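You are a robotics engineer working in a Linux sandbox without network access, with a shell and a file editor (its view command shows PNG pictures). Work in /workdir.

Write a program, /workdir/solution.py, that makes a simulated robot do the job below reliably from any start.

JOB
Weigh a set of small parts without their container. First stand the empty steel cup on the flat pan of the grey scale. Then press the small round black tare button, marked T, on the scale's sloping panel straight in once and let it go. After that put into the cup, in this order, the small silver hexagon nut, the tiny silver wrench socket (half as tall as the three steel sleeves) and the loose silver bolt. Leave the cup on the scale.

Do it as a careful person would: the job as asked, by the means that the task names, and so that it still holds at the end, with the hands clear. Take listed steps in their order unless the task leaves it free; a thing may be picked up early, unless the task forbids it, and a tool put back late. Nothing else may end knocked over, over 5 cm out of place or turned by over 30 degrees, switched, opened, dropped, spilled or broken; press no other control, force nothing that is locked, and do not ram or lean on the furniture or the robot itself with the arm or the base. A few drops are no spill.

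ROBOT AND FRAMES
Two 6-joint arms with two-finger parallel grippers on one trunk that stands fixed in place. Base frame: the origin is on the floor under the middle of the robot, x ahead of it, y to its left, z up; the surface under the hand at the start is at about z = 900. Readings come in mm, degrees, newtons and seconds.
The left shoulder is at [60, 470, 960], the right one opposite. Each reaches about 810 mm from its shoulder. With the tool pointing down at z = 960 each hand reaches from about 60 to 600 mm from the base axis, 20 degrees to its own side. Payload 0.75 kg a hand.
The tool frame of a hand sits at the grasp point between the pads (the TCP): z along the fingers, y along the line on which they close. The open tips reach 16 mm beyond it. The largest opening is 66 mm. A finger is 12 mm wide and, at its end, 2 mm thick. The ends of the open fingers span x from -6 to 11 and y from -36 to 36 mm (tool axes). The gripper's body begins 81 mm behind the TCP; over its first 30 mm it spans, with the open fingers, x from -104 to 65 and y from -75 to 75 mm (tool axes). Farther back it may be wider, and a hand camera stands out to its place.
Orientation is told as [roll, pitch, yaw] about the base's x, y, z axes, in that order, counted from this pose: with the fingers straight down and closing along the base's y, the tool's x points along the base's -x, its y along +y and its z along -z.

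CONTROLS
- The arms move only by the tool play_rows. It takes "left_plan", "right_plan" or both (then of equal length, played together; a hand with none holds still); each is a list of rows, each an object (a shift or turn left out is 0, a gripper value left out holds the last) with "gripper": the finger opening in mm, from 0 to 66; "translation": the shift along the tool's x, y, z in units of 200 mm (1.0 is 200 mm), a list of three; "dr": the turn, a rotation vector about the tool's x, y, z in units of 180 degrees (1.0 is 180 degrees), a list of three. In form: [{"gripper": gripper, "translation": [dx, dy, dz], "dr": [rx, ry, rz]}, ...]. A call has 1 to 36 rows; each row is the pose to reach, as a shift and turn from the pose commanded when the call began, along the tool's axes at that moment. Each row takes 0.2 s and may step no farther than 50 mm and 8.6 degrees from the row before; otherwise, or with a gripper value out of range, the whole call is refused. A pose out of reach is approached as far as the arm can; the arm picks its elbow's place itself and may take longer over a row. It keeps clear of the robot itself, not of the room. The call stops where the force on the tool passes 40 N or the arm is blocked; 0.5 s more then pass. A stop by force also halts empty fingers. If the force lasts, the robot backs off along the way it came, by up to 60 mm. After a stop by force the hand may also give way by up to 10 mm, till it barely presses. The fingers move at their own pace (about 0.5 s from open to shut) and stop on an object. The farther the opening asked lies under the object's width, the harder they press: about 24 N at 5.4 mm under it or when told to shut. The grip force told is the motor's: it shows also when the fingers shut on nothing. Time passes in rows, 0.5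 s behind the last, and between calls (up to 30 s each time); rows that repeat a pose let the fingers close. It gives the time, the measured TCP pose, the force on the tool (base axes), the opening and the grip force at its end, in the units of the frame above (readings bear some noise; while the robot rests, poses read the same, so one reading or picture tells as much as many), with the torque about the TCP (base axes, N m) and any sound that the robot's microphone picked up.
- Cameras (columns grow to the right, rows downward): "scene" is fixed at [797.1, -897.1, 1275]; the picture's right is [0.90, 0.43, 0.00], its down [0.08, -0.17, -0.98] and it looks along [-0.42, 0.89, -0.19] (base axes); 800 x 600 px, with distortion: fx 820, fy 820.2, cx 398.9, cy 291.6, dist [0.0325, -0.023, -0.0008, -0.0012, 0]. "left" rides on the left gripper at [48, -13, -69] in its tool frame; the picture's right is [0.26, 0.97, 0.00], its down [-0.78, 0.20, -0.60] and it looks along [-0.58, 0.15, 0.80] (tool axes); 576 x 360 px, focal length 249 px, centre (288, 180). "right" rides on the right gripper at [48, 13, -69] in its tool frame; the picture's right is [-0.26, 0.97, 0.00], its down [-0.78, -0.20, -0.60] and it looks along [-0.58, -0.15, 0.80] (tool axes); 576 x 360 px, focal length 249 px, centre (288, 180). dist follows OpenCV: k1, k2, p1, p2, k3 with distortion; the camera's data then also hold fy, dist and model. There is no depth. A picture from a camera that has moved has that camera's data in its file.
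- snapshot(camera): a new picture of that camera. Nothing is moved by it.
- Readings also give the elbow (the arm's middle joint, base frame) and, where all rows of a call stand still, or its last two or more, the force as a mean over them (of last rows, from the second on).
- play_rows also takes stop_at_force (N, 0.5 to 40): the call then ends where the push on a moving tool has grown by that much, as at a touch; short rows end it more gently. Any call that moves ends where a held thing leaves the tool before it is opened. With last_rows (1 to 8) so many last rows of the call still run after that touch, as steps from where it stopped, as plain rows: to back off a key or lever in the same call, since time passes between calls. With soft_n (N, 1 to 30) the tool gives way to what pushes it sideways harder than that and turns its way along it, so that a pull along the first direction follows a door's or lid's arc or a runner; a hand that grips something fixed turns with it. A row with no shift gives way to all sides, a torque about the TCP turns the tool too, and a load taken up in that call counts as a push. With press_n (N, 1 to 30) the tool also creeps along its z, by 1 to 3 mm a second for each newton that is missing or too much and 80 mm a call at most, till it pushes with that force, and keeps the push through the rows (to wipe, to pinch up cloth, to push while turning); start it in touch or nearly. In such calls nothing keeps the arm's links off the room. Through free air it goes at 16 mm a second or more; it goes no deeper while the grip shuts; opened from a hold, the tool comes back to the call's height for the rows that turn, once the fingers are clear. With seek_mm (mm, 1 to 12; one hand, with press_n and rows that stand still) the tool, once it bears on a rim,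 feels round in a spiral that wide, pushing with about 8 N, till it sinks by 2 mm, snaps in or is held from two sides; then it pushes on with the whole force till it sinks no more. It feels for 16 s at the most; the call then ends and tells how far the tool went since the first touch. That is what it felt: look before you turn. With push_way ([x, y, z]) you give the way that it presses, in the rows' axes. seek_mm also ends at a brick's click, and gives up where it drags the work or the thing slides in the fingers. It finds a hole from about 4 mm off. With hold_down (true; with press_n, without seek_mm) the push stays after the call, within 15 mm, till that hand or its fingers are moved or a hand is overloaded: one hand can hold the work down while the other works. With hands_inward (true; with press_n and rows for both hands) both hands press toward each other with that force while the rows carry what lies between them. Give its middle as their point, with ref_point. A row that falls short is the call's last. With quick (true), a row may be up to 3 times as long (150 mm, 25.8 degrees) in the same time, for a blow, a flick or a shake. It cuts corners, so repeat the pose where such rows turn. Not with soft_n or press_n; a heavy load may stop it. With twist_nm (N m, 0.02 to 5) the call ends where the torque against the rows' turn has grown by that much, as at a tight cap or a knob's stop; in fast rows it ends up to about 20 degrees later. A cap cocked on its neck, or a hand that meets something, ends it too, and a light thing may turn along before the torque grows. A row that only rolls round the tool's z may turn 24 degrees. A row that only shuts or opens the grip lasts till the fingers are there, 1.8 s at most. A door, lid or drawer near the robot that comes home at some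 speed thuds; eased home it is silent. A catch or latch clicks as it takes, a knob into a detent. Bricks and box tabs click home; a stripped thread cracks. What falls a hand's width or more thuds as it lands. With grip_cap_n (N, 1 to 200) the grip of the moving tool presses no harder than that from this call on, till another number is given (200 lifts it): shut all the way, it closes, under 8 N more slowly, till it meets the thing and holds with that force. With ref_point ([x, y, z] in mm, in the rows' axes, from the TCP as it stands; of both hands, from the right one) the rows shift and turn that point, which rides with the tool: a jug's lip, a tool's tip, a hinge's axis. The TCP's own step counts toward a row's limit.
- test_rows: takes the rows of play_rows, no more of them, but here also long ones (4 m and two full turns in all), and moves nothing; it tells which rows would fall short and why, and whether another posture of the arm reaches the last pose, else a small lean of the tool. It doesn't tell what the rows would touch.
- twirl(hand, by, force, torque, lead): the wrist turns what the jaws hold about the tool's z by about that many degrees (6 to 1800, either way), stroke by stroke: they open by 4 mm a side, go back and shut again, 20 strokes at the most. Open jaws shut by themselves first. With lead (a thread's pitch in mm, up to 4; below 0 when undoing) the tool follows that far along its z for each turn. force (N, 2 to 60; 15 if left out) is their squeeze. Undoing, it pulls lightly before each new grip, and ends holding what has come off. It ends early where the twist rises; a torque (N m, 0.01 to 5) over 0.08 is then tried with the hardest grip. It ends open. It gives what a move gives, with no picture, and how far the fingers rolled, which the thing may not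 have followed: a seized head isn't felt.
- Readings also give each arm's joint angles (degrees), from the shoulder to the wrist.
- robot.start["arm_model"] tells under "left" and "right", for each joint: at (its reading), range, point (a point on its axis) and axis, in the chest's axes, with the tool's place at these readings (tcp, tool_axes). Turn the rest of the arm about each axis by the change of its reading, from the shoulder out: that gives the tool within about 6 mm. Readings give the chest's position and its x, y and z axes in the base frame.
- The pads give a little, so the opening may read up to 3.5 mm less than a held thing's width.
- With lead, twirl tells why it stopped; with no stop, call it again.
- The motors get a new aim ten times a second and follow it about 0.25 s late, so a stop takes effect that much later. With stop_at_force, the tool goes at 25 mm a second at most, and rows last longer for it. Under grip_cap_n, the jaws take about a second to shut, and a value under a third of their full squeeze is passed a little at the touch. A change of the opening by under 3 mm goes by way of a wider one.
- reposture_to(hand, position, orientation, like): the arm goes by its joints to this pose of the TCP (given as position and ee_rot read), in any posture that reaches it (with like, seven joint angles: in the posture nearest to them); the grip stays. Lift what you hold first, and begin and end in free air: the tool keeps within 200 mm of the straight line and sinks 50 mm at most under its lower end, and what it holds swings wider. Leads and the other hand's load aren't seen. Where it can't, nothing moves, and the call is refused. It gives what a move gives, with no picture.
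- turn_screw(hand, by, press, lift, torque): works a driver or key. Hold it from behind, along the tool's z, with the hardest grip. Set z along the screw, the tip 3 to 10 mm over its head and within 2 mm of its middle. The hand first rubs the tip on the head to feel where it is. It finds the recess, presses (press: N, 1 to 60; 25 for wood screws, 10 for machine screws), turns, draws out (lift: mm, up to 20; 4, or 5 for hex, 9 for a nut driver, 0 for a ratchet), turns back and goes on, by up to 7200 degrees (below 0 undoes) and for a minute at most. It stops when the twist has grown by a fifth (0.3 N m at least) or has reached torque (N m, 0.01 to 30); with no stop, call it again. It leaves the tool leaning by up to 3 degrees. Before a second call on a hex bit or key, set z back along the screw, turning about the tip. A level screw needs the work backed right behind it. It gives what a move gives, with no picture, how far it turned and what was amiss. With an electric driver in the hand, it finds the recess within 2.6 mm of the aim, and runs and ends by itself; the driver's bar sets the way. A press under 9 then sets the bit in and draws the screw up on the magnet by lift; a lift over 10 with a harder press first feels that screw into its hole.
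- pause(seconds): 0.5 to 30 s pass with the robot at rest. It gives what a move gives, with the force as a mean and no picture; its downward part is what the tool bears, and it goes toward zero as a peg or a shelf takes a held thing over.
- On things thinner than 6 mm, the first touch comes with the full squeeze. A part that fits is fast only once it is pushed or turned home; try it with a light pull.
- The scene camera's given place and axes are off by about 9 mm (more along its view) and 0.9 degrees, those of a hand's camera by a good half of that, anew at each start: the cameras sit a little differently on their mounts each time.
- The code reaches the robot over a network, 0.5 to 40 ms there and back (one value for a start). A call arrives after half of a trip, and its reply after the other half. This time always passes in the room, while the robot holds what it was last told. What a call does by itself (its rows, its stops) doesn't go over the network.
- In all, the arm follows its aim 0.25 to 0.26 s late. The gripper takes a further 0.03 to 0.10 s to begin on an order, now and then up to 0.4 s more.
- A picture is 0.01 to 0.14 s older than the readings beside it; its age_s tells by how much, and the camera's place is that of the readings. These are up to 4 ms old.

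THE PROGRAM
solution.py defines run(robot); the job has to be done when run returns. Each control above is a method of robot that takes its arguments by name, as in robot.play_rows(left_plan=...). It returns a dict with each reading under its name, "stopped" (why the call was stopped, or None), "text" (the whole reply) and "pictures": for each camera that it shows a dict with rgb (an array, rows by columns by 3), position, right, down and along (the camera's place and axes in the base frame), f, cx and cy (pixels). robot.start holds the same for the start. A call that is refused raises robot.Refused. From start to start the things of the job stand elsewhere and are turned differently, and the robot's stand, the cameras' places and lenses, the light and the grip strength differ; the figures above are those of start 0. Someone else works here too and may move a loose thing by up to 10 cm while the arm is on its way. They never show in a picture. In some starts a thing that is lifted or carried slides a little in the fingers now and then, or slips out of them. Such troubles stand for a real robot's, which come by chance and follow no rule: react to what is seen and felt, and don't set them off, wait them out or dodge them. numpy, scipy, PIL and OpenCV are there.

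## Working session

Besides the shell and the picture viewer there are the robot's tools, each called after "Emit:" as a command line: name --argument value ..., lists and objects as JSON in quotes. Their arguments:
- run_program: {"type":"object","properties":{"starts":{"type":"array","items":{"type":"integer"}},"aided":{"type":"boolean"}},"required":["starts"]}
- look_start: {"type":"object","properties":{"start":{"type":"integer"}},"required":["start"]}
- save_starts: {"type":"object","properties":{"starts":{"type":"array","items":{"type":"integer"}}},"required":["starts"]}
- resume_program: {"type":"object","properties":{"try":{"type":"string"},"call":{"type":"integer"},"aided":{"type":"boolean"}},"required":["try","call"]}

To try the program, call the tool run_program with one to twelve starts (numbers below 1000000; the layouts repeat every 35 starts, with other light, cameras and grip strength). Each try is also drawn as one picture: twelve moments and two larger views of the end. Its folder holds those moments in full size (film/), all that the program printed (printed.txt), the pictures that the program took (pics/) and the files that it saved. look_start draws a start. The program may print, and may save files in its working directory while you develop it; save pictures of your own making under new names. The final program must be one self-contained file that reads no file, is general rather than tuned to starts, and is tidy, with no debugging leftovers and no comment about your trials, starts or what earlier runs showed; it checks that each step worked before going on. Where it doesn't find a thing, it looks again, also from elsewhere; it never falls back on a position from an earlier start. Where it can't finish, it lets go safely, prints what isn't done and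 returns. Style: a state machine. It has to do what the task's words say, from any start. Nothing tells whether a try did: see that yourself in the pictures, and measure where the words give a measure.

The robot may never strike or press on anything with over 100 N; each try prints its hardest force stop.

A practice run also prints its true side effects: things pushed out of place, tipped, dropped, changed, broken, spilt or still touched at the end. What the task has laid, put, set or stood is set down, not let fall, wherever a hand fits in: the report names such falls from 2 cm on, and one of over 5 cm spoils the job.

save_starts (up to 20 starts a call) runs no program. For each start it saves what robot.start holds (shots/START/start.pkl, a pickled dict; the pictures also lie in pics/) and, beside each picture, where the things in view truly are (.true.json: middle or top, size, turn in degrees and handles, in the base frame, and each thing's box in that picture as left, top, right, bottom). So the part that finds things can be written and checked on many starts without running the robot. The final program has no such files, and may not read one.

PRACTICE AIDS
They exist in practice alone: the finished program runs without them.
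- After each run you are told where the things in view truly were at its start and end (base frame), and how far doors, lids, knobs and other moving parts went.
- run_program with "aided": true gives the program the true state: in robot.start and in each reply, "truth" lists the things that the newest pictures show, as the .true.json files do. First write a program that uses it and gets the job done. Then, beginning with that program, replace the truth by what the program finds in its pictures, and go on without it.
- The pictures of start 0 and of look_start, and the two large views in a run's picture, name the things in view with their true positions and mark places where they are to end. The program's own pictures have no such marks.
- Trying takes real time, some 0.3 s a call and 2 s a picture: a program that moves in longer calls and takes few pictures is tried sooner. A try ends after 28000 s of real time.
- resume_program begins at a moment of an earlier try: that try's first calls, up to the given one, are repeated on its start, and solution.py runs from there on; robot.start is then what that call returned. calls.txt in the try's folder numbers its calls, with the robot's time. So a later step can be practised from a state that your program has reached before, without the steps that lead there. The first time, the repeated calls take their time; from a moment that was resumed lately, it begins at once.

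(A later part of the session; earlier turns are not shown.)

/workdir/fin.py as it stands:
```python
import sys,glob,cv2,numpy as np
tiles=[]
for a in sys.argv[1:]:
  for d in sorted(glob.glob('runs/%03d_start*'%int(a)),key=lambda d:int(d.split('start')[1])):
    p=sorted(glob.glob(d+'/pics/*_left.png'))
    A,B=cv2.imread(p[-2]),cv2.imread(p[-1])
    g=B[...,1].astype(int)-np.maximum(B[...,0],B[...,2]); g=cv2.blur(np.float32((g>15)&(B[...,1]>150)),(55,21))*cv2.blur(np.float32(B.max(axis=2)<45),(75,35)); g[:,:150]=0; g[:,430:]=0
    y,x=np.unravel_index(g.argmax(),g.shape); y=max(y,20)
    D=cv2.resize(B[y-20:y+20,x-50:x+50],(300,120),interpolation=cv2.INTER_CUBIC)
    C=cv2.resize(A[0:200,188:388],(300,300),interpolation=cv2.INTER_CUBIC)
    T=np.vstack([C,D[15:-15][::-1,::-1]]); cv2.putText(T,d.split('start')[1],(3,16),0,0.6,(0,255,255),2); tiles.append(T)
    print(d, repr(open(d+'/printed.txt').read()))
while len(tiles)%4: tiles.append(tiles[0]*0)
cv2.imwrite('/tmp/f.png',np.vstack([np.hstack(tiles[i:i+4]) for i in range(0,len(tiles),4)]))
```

View /tmp/g.png

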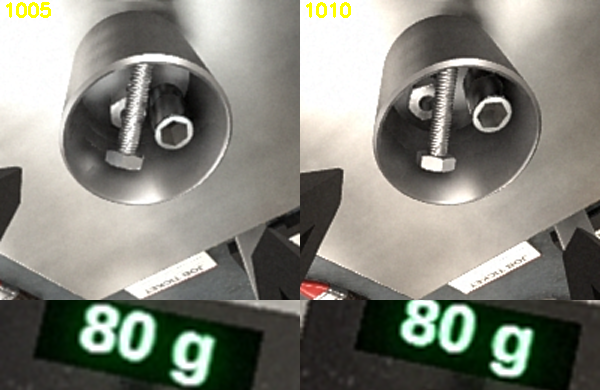

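Emit:
run_program --starts '[1012,1013,1014,1015,1016,1017,1018,1019,1020,1021,1022,1023]'

```text
start 1012: the program ran to its end; ended at 375 s after 172 calls; force stops 0; side effects: none; picture: runs/023_start1012/film.png
truly, at the start (base frame, mm): steel cup middle [450.0, 28.0, 925.0], turned 20.0 degrees; parts scale pan top [510.0, 300.0, 1005.0], turned -90.0 degrees; parts scale tare button middle [346.0, 240.0, 964.0], slid to -0.0 (shut 0.0, open 2.0); nut middle [328.0, -83.0, 904.0], turned -50.0 degrees; socket middle [375.0, 95.0, 914.0], turned 123.0 degrees; bolt middle [559.0, -88.0, 909.0], turned 24.0 degrees; parts scale middle [490.0, 300.0, 1110.0], turned -90.0 degrees; vee block middle [575.0, -530.0, 944.0], turned -86.0 degrees; vee block middle [560.0, -375.0, 922.0], turned -2.0 degrees; steel sleeve middle [550.0, -280.0, 927.0], turned -90.0 degrees; steel sleeve middle [555.0, -220.0, 927.0], turned -70.0 degrees; right bench drawer middle [444.0, -519.0, 754.0], slid to 0.0 (shut 0.0, open 360.0)
truly, at the end (base frame, mm): steel cup middle [471.0, 300.0, 1030.0], turned 44.0 degrees; parts scale pan top [510.0, 300.0, 1005.0], turned -90.0 degrees; parts scale tare button middle [346.0, 240.0, 964.0], slid to -0.0 (shut 0.0, open 2.0); hand brush middle [339.0, 600.0, 939.0], turned 0.0 degrees; parts scale middle [490.0, 300.0, 1110.0], turned -90.0 degrees; vee block middle [575.0, -530.0, 944.0], turned -86.0 degrees; vee block middle [560.0, -375.0, 922.0], turned -2.0 degrees; wire wheel deburrer plug middle [600.0, 637.0, 985.0], turned 0.0 degrees; steel sleeve middle [550.0, -280.0, 927.0], turned -90.0 degrees; steel sleeve middle [555.0, -220.0, 927.0], turned -70.0 degrees
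truly, parts that move: parts scale tare button slides from 0 (shut) to 2 (open) mm: -0 at the start, -0 to 2 on the way, -0 at the end; right bench drawer slides from 0 (shut) to 360 (open) mm: 0 at the start, 0 to 0 on the way, 0 at the end; left bench drawer slides from 0 (shut) to 360 (open) mm: 0 at the start, 0 to 0 on the way, 0 at the end; ink pad lid turns from 0 (shut) to 175 (open) degrees: -0 at the start, -0 to -0 on the way, -0 at the end; deburrer power button slides from 0 (shut) to 4 (open) mm: -0 at the start, -0 to -0 on the way, -0 at the end; press ram slides from 0 (shut) to 40 (open) mm: 0 at the start, 0 to 0 on the way, 0 at the end

start 1013: the program ran to its end; ended at 306 s after 149 calls; force stops 0; side effects: none; picture: runs/023_start1013/film.png
truly, at the start (base frame, mm): steel cup middle [496.0, 177.0, 925.0], turned 94.0 degrees; parts scale pan top [510.0, 400.0, 1005.0], turned -90.0 degrees; parts scale tare button middle [346.0, 340.0, 964.0], slid to -0.0 (shut 0.0, open 2.0); nut middle [268.0, 220.0, 904.0], turned -86.0 degrees; socket middle [398.0, 133.0, 914.0], turned 62.0 degrees; bolt middle [398.0, -45.0, 909.0], turned 17.0 degrees; parts scale middle [490.0, 400.0, 1110.0], turned -90.0 degrees; vee block middle [575.0, -430.0, 944.0], turned -86.0 degrees; vee block middle [560.0, -275.0, 922.0], turned -2.0 degrees; setup block middle [565.0, -675.0, 934.0], turned 2.0 degrees; right bench drawer middle [444.0, -419.0, 754.0], slid to 0.0 (shut 0.0, open 360.0); steel sleeve middle [550.0, -180.0, 927.0], turned -90.0 degrees; hand brush middle [339.0, 700.0, 939.0], turned 0.0 degrees
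truly, at the end (base frame, mm): steel cup middle [474.0, 401.0, 1030.0], turned 121.0 degrees; parts scale tare button middle [346.0, 340.0, 964.0], slid to -0.0 (shut 0.0, open 2.0); bolt middle [473.0, 401.0, 1028.0], turned 128.0 degrees; parts scale middle [490.0, 400.0, 1110.0], turned -90.0 degrees; vee block middle [575.0, -430.0, 944.0], turned -86.0 degrees; vee block middle [560.0, -275.0, 922.0], turned -2.0 degrees; setup block middle [565.0, -675.0, 934.0], turned 2.0 degrees; right bench drawer middle [444.0, -419.0, 754.0], slid to 0.0 (shut 0.0, open 360.0); wire wheel deburrer plug middle [600.0, 737.0, 985.0], turned 0.0 degrees; left bench drawer middle [444.0, 371.0, 754.0], slid to 0.0 (shut 0.0, open 360.0); steel sleeve middle [550.0, -180.0, 927.0], turned -90.0 degrees
truly, parts that move: parts scale tare button slides from 0 (shut) to 2 (open) mm: -0 at the start, -0 to 2 on the way, -0 at the end; right bench drawer slides from 0 (shut) to 360 (open) mm: 0 at the start, 0 to 0 on the way, 0 at the end; left bench drawer slides from 0 (shut) to 360 (open) mm: 0 at the start, 0 to 0 on the way, 0 at the end; ink pad lid turns from 0 (shut) to 175 (open) degrees: -0 at the start, -0 to -0 on the way, -0 at the end

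start 1014: the program ran to its end; ended at 404 s after 187 calls; force stops 0; side effects: none; picture: runs/023_start1014/film.png
truly, at the start (base frame, mm): steel cup middle [517.0, 65.0, 925.0], turned -78.0 degrees; parts scale pan top [560.0, 350.0, 1005.0], turned -90.0 degrees; parts scale tare button middle [396.0, 290.0, 964.0], slid to -0.0 (shut 0.0, open 2.0); nut middle [383.0, 99.0, 904.0], turned 143.0 degrees; socket middle [441.0, 106.0, 914.0], turned 133.0 degrees; bolt middle [532.0, -16.0, 909.0], turned 15.0 degrees; parts scale middle [540.0, 350.0, 1110.0], turned -90.0 degrees; vee block middle [625.0, -480.0, 944.0], turned -86.0 degrees; vee block middle [610.0, -325.0, 922.0], turned -2.0 degrees; right bench drawer middle [494.0, -469.0, 754.0], slid to 0.0 (shut 0.0, open 360.0); steel sleeve middle [600.0, -230.0, 927.0], turned -90.0 degrees
truly, at the end (base frame, mm): steel cup middle [513.0, 350.0, 1030.0], turned -55.0 degrees; parts scale tare button middle [396.0, 290.0, 964.0], slid to -0.0 (shut 0.0, open 2.0); hand brush middle [389.0, 650.0, 939.0], turned 0.0 degrees; parts scale middle [540.0, 350.0, 1110.0], turned -90.0 degrees; vee block middle [625.0, -480.0, 944.0], turned -86.0 degrees; vee block middle [610.0, -325.0, 922.0], turned -2.0 degrees; wire wheel deburrer plug middle [650.0, 687.0, 985.0], turned 0.0 degrees; steel sleeve middle [600.0, -230.0, 927.0], turned -90.0 degrees
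truly, parts that move: parts scale tare button slides from 0 (shut) to 2 (open) mm: -0 at the start, -0 to 2 on the way, -0 at the end; right bench drawer slides from 0 (shut) to 360 (open) mm: 0 at the start, 0 to 0 on the way, 0 at the end; left bench drawer slides from 0 (shut) to 360 (open) mm: 0 at the start, 0 to 0 on the way, 0 at the end; ink pad lid turns from 0 (shut) to 175 (open) degrees: -0 at the start, -0 to -0 on the way, -0 at the end; deburrer power button slides from 0 (shut) to 4 (open) mm: -0 at the start, -0 to -0 on the way, -0 at the end
approach: the cup is not where it was

start 1015: the program ran to its end; ended at 426 s after 189 calls; force stops 0; side effects: none; picture: runs/023_start1015/film.png
truly, at the start (base frame, mm): steel cup middle [349.0, 34.0, 925.0], turned 154.0 degrees; parts scale pan top [510.0, 300.0, 1005.0], turned -90.0 degrees; parts scale tare button middle [346.0, 240.0, 964.0], slid to -0.0 (shut 0.0, open 2.0); nut middle [329.0, -40.0, 904.0], turned -167.0 degrees; socket middle [317.0, -93.0, 914.0], turned 18.0 degrees; bolt middle [475.0, -104.0, 909.0], turned -164.0 degrees; parts scale middle [490.0, 300.0, 1110.0], turned -90.0 degrees; cracked sleeve middle [548.0, -160.0, 927.0], turned -50.0 degrees; steel sleeve middle [555.0, -220.0, 927.0], turned -70.0 degrees; steel sleeve middle [550.0, -280.0, 927.0], turned -90.0 degrees; left bench drawer middle [444.0, 271.0, 754.0], slid to 0.0 (shut 0.0, open 360.0); oil brush middle [620.0, -30.0, 907.0], turned 0.0 degrees; steel blank middle [640.0, -120.0, 906.0], turned -88.0 degrees
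truly, at the end (base frame, mm): steel cup middle [469.0, 302.0, 1030.0], turned -170.0 degrees; parts scale pan top [510.0, 300.0, 1005.0], turned -90.0 degrees; parts scale tare button middle [346.0, 240.0, 964.0], slid to -0.0 (shut 0.0, open 2.0); hand brush middle [339.0, 600.0, 939.0], turned 0.0 degrees; parts scale middle [490.0, 300.0, 1110.0], turned -90.0 degrees; vee block middle [575.0, -530.0, 944.0], turned -86.0 degrees; vee block middle [560.0, -375.0, 922.0], turned -2.0 degrees; wire wheel deburrer plug middle [600.0, 637.0, 985.0], turned 0.0 degrees; steel sleeve middle [555.0, -220.0, 927.0], turned -70.0 degrees; cracked sleeve middle [548.0, -160.0, 927.0], turned -50.0 degrees; setup block middle [565.0, -775.0, 934.0], turned 2.0 degrees
truly, parts that move: parts scale tare button slides from 0 (shut) to 2 (open) mm: -0 at the start, -0 to 2 on the way, -0 at the end; left bench drawer slides from 0 (shut) to 360 (open) mm: 0 at the start, 0 to 0 on the way, 0 at the end; ink pad lid turns from 0 (shut) to 175 (open) degrees: -0 at the start, -0 to -0 on the way, -0 at the end; deburrer power button slides from 0 (shut) to 4 (open) mm: -0 at the start, -0 to -0 on the way, -0 at the end
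approach: the socket is not where it was

start 1016: the program ran to its end; ended at 340 s after 163 calls; force stops 0; side effects: none; picture: runs/023_start1016/film.png
truly, at the start (base frame, mm): steel cup middle [474.0, 67.0, 925.0], turned 20.0 degrees; parts scale pan top [510.0, 300.0, 1005.0], turned -90.0 degrees; parts scale tare button middle [346.0, 240.0, 964.0], slid to -0.0 (shut 0.0, open 2.0); nut middle [370.0, 22.0, 904.0], turned -69.0 degrees; socket middle [321.0, -51.0, 914.0], turned 164.0 degrees; bolt middle [394.0, -121.0, 909.0], turned 86.0 degrees; parts scale middle [490.0, 300.0, 1110.0], turned -90.0 degrees; vee block middle [575.0, -530.0, 944.0], turned -86.0 degrees; vee block middle [560.0, -375.0, 922.0], turned -2.0 degrees; steel sleeve middle [550.0, -280.0, 927.0], turned -90.0 degrees; steel sleeve middle [555.0, -220.0, 927.0], turned -70.0 degrees; right bench drawer middle [444.0, -519.0, 754.0], slid to 0.0 (shut 0.0, open 360.0)
truly, at the end (base frame, mm): steel cup middle [470.0, 301.0, 1030.0], turned 36.0 degrees; parts scale pan top [510.0, 300.0, 1005.0], turned -90.0 degrees; parts scale tare button middle [346.0, 240.0, 964.0], slid to -0.0 (shut 0.0, open 2.0); hand brush middle [339.0, 600.0, 939.0], turned 0.0 degrees; parts scale middle [490.0, 300.0, 1110.0], turned -90.0 degrees; vee block middle [575.0, -530.0, 944.0], turned -86.0 degrees; vee block middle [560.0, -375.0, 922.0], turned -2.0 degrees; wire wheel deburrer plug middle [600.0, 637.0, 985.0], turned 0.0 degrees; steel sleeve middle [550.0, -280.0, 927.0], turned -90.0 degrees; steel sleeve middle [555.0, -220.0, 927.0], turned -70.0 degrees; wire wheel deburrer cord middle [682.0, 555.0, 908.0]; cracked sleeve middle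 [548.0, -160.0, 927.0], turned -50.0 degrees
truly, parts that move: parts scale tare button slides from 0 (shut) to 2 (open) mm: -0 at the start, -0 to 2 on the way, -0 at the end; right bench drawer slides from 0 (shut) to 360 (open) mm: 0 at the start, 0 to 0 on the way, 0 at the end; left bench drawer slides from 0 (shut) to 360 (open) mm: 0 at the start, 0 to 0 on the way, 0 at the end; ink pad lid turns from 0 (shut) to 175 (open) degrees: -0 at the start, -0 to -0 on the way, -0 at the end
approach: the nut is not where it was

start 1017: the program ran to its end; ended at 310 s after 149 calls; force stops 0; side effects: none; picture: runs/023_start1017/film.png
truly, at the start (base frame, mm): steel cup middle [597.0, 164.0, 925.0], turned 111.0 degrees; parts scale pan top [510.0, 400.0, 1005.0], turned -90.0 degrees; parts scale tare button middle [346.0, 340.0, 964.0], slid to -0.0 (shut 0.0, open 2.0); nut middle [287.0, 172.0, 904.0], turned -6.0 degrees; socket middle [268.0, -11.0, 914.0], turned -4.0 degrees; bolt middle [362.0, 17.0, 909.0], turned 2.0 degrees; parts scale middle [490.0, 400.0, 1110.0], turned -90.0 degrees; vee block middle [575.0, -430.0, 944.0], turned -86.0 degrees; setup block middle [565.0, -675.0, 934.0], turned 2.0 degrees; hand brush middle [339.0, 700.0, 939.0], turned 0.0 degrees; steel sleeve middle [550.0, -180.0, 927.0], turned -90.0 degrees
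truly, at the end (base frame, mm): steel cup middle [478.0, 400.0, 1030.0], turned 130.0 degrees; parts scale pan top [510.0, 400.0, 1005.0], turned -90.0 degrees; parts scale tare button middle [346.0, 340.0, 964.0], slid to -0.0 (shut 0.0, open 2.0); parts scale middle [490.0, 400.0, 1110.0], turned -90.0 degrees; hand brush middle [339.0, 700.0, 939.0], turned 0.0 degrees; vee block middle [575.0, -430.0, 944.0], turned -86.0 degrees; setup block middle [565.0, -675.0, 934.0], turned 2.0 degrees; wire wheel deburrer plug middle [600.0, 737.0, 985.0], turned 0.0 degrees; steel sleeve middle [550.0, -180.0, 927.0], turned -90.0 degrees
truly, parts that move: parts scale tare button slides from 0 (shut) to 2 (open) mm: -0 at the start, -0 to 2.1 on the way, -0 at the end; ink pad lid turns from 0 (shut) to 175 (open) degrees: -0 at the start, -0 to -0 on the way, -0 at the end; right bench drawer slides from 0 (shut) to 360 (open) mm: 0 at the start, 0 to 0 on the way, 0 at the end; left bench drawer slides from 0 (shut) to 360 (open) mm: 0 at the start, 0 to 0 on the way, 0 at the end; deburrer power button slides from 0 (shut) to 4 (open) mm: -0 at the start, -0 to -0 on the way, -0 at the end

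start 1018: the program ran to its end; ended at 374 s after 174 calls; force stops 0; side effects: none; picture: runs/023_start1018/film.png
truly, at the start (base frame, mm): steel cup middle [508.0, 104.0, 925.0], turned 10.0 degrees; parts scale pan top [560.0, 350.0, 1005.0], turned -90.0 degrees; parts scale tare button middle [396.0, 290.0, 964.0], slid to -0.0 (shut 0.0, open 2.0); nut middle [441.0, 51.0, 904.0], turned 18.0 degrees; socket middle [475.0, -78.0, 914.0], turned 96.0 degrees; bolt middle [410.0, -77.0, 909.0], turned -171.0 degrees; parts scale middle [540.0, 350.0, 1110.0], turned -90.0 degrees; vee block middle [625.0, -480.0, 944.0], turned -86.0 degrees; vee block middle [610.0, -325.0, 922.0], turned -2.0 degrees; steel sleeve middle [600.0, -230.0, 927.0], turned -90.0 degrees; right bench drawer middle [494.0, -469.0, 754.0], slid to 0.0 (shut 0.0, open 360.0)
truly, at the end (base frame, mm): steel cup middle [523.0, 353.0, 1030.0], turned 39.0 degrees; parts scale pan top [560.0, 350.0, 1005.0], turned -90.0 degrees; parts scale tare button middle [396.0, 290.0, 964.0], slid to -0.0 (shut 0.0, open 2.0); hand brush middle [389.0, 650.0, 939.0], turned 0.0 degrees; parts scale middle [540.0, 350.0, 1110.0], turned -90.0 degrees; vee block middle [625.0, -480.0, 944.0], turned -86.0 degrees; vee block middle [610.0, -325.0, 922.0], turned -2.0 degrees; wire wheel deburrer plug middle [650.0, 687.0, 985.0], turned 0.0 degrees; steel sleeve middle [600.0, -230.0, 927.0], turned -90.0 degrees; right bench drawer middle [494.0, -469.0, 754.0], slid to 0.0 (shut 0.0, open 360.0)
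truly, parts that move: parts scale tare button slides from 0 (shut) to 2 (open) mm: -0 at the start, -0 to 2 on the way, -0 at the end; right bench drawer slides from 0 (shut) to 360 (open) mm: 0 at the start, 0 to 0 on the way, 0 at the end; left bench drawer slides from 0 (shut) to 360 (open) mm: 0 at the start, 0 to 0 on the way, 0 at the end; ink pad lid turns from 0 (shut) to 175 (open) degrees: -0 at the start, -0 to -0 on the way, -0 at the end; wire wheel turns from 0 (shut) to 360 (open) degrees: 0 at the start, 0 to 0 on the way, 0 at the end; deburrer power button slides from 0 (shut) to 4 (open) mm: -0 at the start, -0 to -0 on the way, -0 at the end

start 1019: the program ran to its end; ended at 358 s after 170 calls; force stops 0; side effects: none; picture: runs/023_start1019/film.png
truly, at the start (base frame, mm): steel cup middle [518.0, -28.0, 925.0], turned 6.0 degrees; parts scale pan top [560.0, 350.0, 1005.0], turned -90.0 degrees; parts scale tare button middle [396.0, 290.0, 964.0], slid to -0.0 (shut 0.0, open 2.0); nut middle [417.0, -4.0, 904.0], turned 94.0 degrees; socket middle [319.0, -65.0, 914.0], turned 166.0 degrees; bolt middle [437.0, -89.0, 909.0], turned -116.0 degrees; cracked sleeve middle [598.0, -110.0, 927.0], turned -50.0 degrees; parts scale middle [540.0, 350.0, 1110.0], turned -90.0 degrees; steel sleeve middle [605.0, -170.0, 927.0], turned -70.0 degrees; steel sleeve middle [600.0, -230.0, 927.0], turned -90.0 degrees
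truly, at the end (base frame, mm): steel cup middle [518.0, 345.0, 1030.0], turned 16.0 degrees; parts scale pan top [560.0, 350.0, 1005.0], turned -90.0 degrees; parts scale tare button middle [396.0, 290.0, 964.0], slid to -0.0 (shut 0.0, open 2.0); bolt middle [519.0, 346.0, 1027.0], turned 145.0 degrees; parts scale middle [540.0, 350.0, 1110.0], turned -90.0 degrees; vee block middle [625.0, -480.0, 944.0], turned -86.0 degrees; vee block middle [610.0, -325.0, 922.0], turned -2.0 degrees; wire wheel deburrer plug middle [650.0, 687.0, 985.0], turned 0.0 degrees; right bench drawer middle [494.0, -469.0, 754.0], slid to 0.0 (shut 0.0, open 360.0); steel sleeve middle [600.0, -230.0, 927.0], turned -90.0 degrees; setup block middle [615.0, -725.0, 934.0], turned 2.0 degrees
truly, parts that move: parts scale tare button slides from 0 (shut) to 2 (open) mm: -0 at the start, -0 to 2 on the way, -0 at the end; right bench drawer slides from 0 (shut) to 360 (open) mm: 0 at the start, 0 to 0 on the way, 0 at the end; left bench drawer slides from 0 (shut) to 360 (open) mm: 0 at the start, 0 to 0 on the way, 0 at the end; ink pad lid turns from 0 (shut) to 175 (open) degrees: -0 at the start, -0 to -0 on the way, -0 at the end

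start 1020: the program ran to its end; ended at 315 s after 150 calls; force stops 0; side effects: none; picture: runs/023_start1020/film.png
truly, at the start (base frame, mm): steel cup middle [597.0, 150.0, 925.0], turned -180.0 degrees; parts scale pan top [510.0, 400.0, 1005.0], turned -90.0 degrees; parts scale tare button middle [346.0, 340.0, 964.0], slid to -0.0 (shut 0.0, open 2.0); nut middle [370.0, 200.0, 904.0], turned 38.0 degrees; socket middle [291.0, 87.0, 914.0], turned -2.0 degrees; bolt middle [350.0, 72.0, 909.0], turned 44.0 degrees; parts scale middle [490.0, 400.0, 1110.0], turned -90.0 degrees; vee block middle [575.0, -430.0, 944.0], turned -86.0 degrees; hand brush middle [339.0, 700.0, 939.0], turned 0.0 degrees; vee block middle [560.0, -275.0, 922.0], turned -2.0 degrees; setup block middle [565.0, -675.0, 934.0], turned 2.0 degrees; left bench drawer middle [444.0, 371.0, 754.0], slid to 0.0 (shut 0.0, open 360.0); steel sleeve middle [550.0, -180.0, 927.0], turned -90.0 degrees
truly, at the end (base frame, mm): steel cup middle [480.0, 401.0, 1030.0], turned -159.0 degrees; parts scale pan top [510.0, 400.0, 1005.0], turned -90.0 degrees; parts scale tare button middle [346.0, 340.0, 964.0], slid to -0.0 (shut 0.0, open 2.0); parts scale middle [490.0, 400.0, 1110.0], turned -90.0 degrees; hand brush middle [339.0, 700.0, 939.0], turned 0.0 degrees; vee block middle [575.0, -430.0, 944.0], turned -86.0 degrees; vee block middle [560.0, -275.0, 922.0], turned -2.0 degrees; setup block middle [565.0, -675.0, 934.0], turned 2.0 degrees; wire wheel deburrer plug middle [600.0, 737.0, 985.0], turned 0.0 degrees; steel sleeve middle [550.0, -180.0, 927.0], turned -90.0 degrees
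truly, parts that move: parts scale tare button slides from 0 (shut) to 2 (open) mm: -0 at the start, -0 to 2 on the way, -0 at the end; left bench drawer slides from 0 (shut) to 360 (open) mm: 0 at the start, 0 to 0 on the way, 0 at the end; ink pad lid turns from 0 (shut) to 175 (open) degrees: -0 at the start, -0 to -0 on the way, -0 at the end

start 1021: the program ran to its end; ended at 373 s after 174 calls; force stops 0; side effects: none; picture: runs/023_start1021/film.png
truly, at the start (base frame, mm): steel cup middle [413.0, 83.0, 925.0], turned -90.0 degrees; parts scale pan top [560.0, 350.0, 1005.0], turned -90.0 degrees; parts scale tare button middle [396.0, 290.0, 964.0], slid to -0.0 (shut 0.0, open 2.0); nut middle [353.0, -4.0, 904.0], turned -85.0 degrees; socket middle [502.0, 132.0, 914.0], turned -54.0 degrees; bolt middle [485.0, -118.0, 909.0], turned -2.0 degrees; parts scale middle [540.0, 350.0, 1110.0], turned -90.0 degrees; vee block middle [625.0, -480.0, 944.0], turned -86.0 degrees; vee block middle [610.0, -325.0, 922.0], turned -2.0 degrees; steel sleeve middle [600.0, -230.0, 927.0], turned -90.0 degrees; right bench drawer middle [494.0, -469.0, 754.0], slid to 0.0 (shut 0.0, open 360.0)
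truly, at the end (base frame, mm): steel cup middle [520.0, 354.0, 1030.0], turned -49.0 degrees; parts scale pan top [560.0, 350.0, 1005.0], turned -90.0 degrees; parts scale tare button middle [396.0, 290.0, 964.0], slid to -0.0 (shut 0.0, open 2.0); hand brush middle [389.0, 650.0, 939.0], turned 0.0 degrees; parts scale middle [540.0, 350.0, 1110.0], turned -90.0 degrees; vee block middle [625.0, -480.0, 944.0], turned -86.0 degrees; vee block middle [610.0, -325.0, 922.0], turned -2.0 degrees; wire wheel deburrer plug middle [650.0, 687.0, 985.0], turned 0.0 degrees; steel sleeve middle [600.0, -230.0, 927.0], turned -90.0 degrees; right bench drawer middle [494.0, -469.0, 754.0], slid to 0.0 (shut 0.0, open 360.0)
truly, parts that move: parts scale tare button slides from 0 (shut) to 2 (open) mm: -0 at the start, -0 to 2 on the way, -0 at the end; right bench drawer slides from 0 (shut) to 360 (open) mm: 0 at the start, 0 to 0 on the way, 0 at the end; left bench drawer slides from 0 (shut) to 360 (open) mm: 0 at the start, 0 to 0 on the way, 0 at the end; ink pad lid turns from 0 (shut) to 175 (open) degrees: -0 at the start, -0 to -0 on the way, -0 at the end; wire wheel turns from 0 (shut) to 360 (open) degrees: 0 at the start, 0 to 0 on the way, 0 at the end; deburrer power button slides from 0 (shut) to 4 (open) mm: -0 at the start, -0 to -0 on the way, -0 at the end

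start 1022: the program ran to its end; ended at 370 s after 167 calls; force stops 0; side effects: none; picture: runs/023_start1022/film.png
truly, at the start (base frame, mm): steel cup middle [583.0, 171.0, 925.0], turned 112.0 degrees; parts scale pan top [510.0, 400.0, 1005.0], turned -90.0 degrees; parts scale tare button middle [346.0, 340.0, 964.0], slid to -0.0 (shut 0.0, open 2.0); nut middle [285.0, 182.0, 904.0], turned -104.0 degrees; socket middle [321.0, -42.0, 914.0], turned -74.0 degrees; bolt middle [436.0, 121.0, 909.0], turned 168.0 degrees; parts scale middle [490.0, 400.0, 1110.0], turned -90.0 degrees; vee block middle [575.0, -430.0, 944.0], turned -86.0 degrees; vee block middle [560.0, -275.0, 922.0], turned -2.0 degrees; setup block middle [565.0, -675.0, 934.0], turned 2.0 degrees; right bench drawer middle [444.0, -419.0, 754.0], slid to 0.0 (shut 0.0, open 360.0); left bench drawer middle [444.0, 371.0, 754.0], slid to 0.0 (shut 0.0, open 360.0); steel sleeve middle [550.0, -180.0, 927.0], turned -90.0 degrees
truly, at the end (base frame, mm): steel cup middle [470.0, 399.0, 1030.0], turned 134.0 degrees; parts scale tare button middle [346.0, 340.0, 964.0], slid to -0.0 (shut 0.0, open 2.0); parts scale middle [490.0, 400.0, 1110.0], turned -90.0 degrees; vee block middle [575.0, -430.0, 944.0], turned -86.0 degrees; vee block middle [560.0, -275.0, 922.0], turned -2.0 degrees; setup block middle [565.0, -675.0, 934.0], turned 2.0 degrees; right bench drawer middle [444.0, -419.0, 754.0], slid to 0.0 (shut 0.0, open 360.0); wire wheel deburrer plug middle [600.0, 737.0, 985.0], turned 0.0 degrees; left bench drawer middle [444.0, 371.0, 754.0], slid to 0.0 (shut 0.0, open 360.0); steel sleeve middle [550.0, -180.0, 927.0], turned -90.0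 degrees
truly, parts that move: parts scale tare button slides from 0 (shut) to 2 (open) mm: -0 at the start, -0 to 2 on the way, -0 at the end; right bench drawer slides from 0 (shut) to 360 (open) mm: 0 at the start, 0 to 0 on the way, 0 at the end; left bench drawer slides from 0 (shut) to 360 (open) mm: 0 at the start, 0 to 0 on the way, 0 at the end; ink pad lid turns from 0 (shut) to 175 (open) degrees: -0 at the start, -0 to -0 on the way, -0 at the end; deburrer power button slides from 0 (shut) to 4 (open) mm: -0 at the start, -0 to -0 on the way, -0 at the end
approach: the socket is not where it was

start 1023: the program ran to its end; ended at 396 s after 187 calls; force stops 0; side effects: none; picture: runs/023_start1023/film.png
truly, at the start (base frame, mm): steel cup middle [465.0, -55.0, 925.0], turned 0.0 degrees; parts scale pan top [510.0, 300.0, 1005.0], turned -90.0 degrees; parts scale tare button middle [346.0, 240.0, 964.0], slid to -0.0 (shut 0.0, open 2.0); nut middle [321.0, -5.0, 904.0], turned 171.0 degrees; socket middle [391.0, -5.0, 914.0], turned -110.0 degrees; bolt middle [431.0, -181.0, 909.0], turned 167.0 degrees; parts scale middle [490.0, 300.0, 1110.0], turned -90.0 degrees; cracked sleeve middle [548.0, -160.0, 927.0], turned -50.0 degrees; steel sleeve middle [555.0, -220.0, 927.0], turned -70.0 degrees; steel sleeve middle [550.0, -280.0, 927.0], turned -90.0 degrees; oil brush middle [620.0, -30.0, 907.0], turned 0.0 degrees; steel blank middle [640.0, -120.0, 906.0], turned -88.0 degrees
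truly, at the end (base frame, mm): steel cup middle [472.0, 297.0, 1030.0], turned 24.0 degrees; parts scale pan top [510.0, 300.0, 1005.0], turned -90.0 degrees; parts scale tare button middle [346.0, 240.0, 964.0], slid to -0.0 (shut 0.0, open 2.0); hand brush middle [339.0, 600.0, 939.0], turned 0.0 degrees; parts scale middle [490.0, 300.0, 1110.0], turned -90.0 degrees; vee block middle [560.0, -375.0, 922.0], turned -2.0 degrees; wire wheel deburrer plug middle [600.0, 637.0, 985.0], turned 0.0 degrees; steel sleeve middle [555.0, -220.0, 927.0], turned -70.0 degrees; wire wheel deburrer cord middle [682.0, 555.0, 908.0]
truly, parts that move: parts scale tare button slides from 0 (shut) to 2 (open) mm: -0 at the start, -0 to 2 on the way, -0 at the end; left bench drawer slides from 0 (shut) to 360 (open) mm: 0 at the start, 0 to 0 on the way, 0 at the end; ink pad lid turns from 0 (shut) to 175 (open) degrees: -0 at the start, -0 to -0 on the way, -0 at the end; deburrer power button slides from 0 (shut) to 4 (open) mm: -0 at the start, -0 to -0 on the way, -0 at the end
approach: the cup is not where it was
```

```bash
cd /workdir && python3 fin.py 23
```

```text
runs/023_start1012 ''
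runs/023_start1013 ''
runs/023_start1014 'approach: the cup is not where it was\n'
runs/023_start1015 'approach: the socket is not where it was\n'
runs/023_start1016 'approach: the nut is not where it was\n'
runs/023_start1017 ''
runs/023_start1018 ''
runs/023_start1019 ''
runs/023_start1020 ''
runs/023_start1021 ''
runs/023_start1022 'approach: the socket is not where it was\n'
runs/023_start1023 'approach: the cup is not where it was\n'
```

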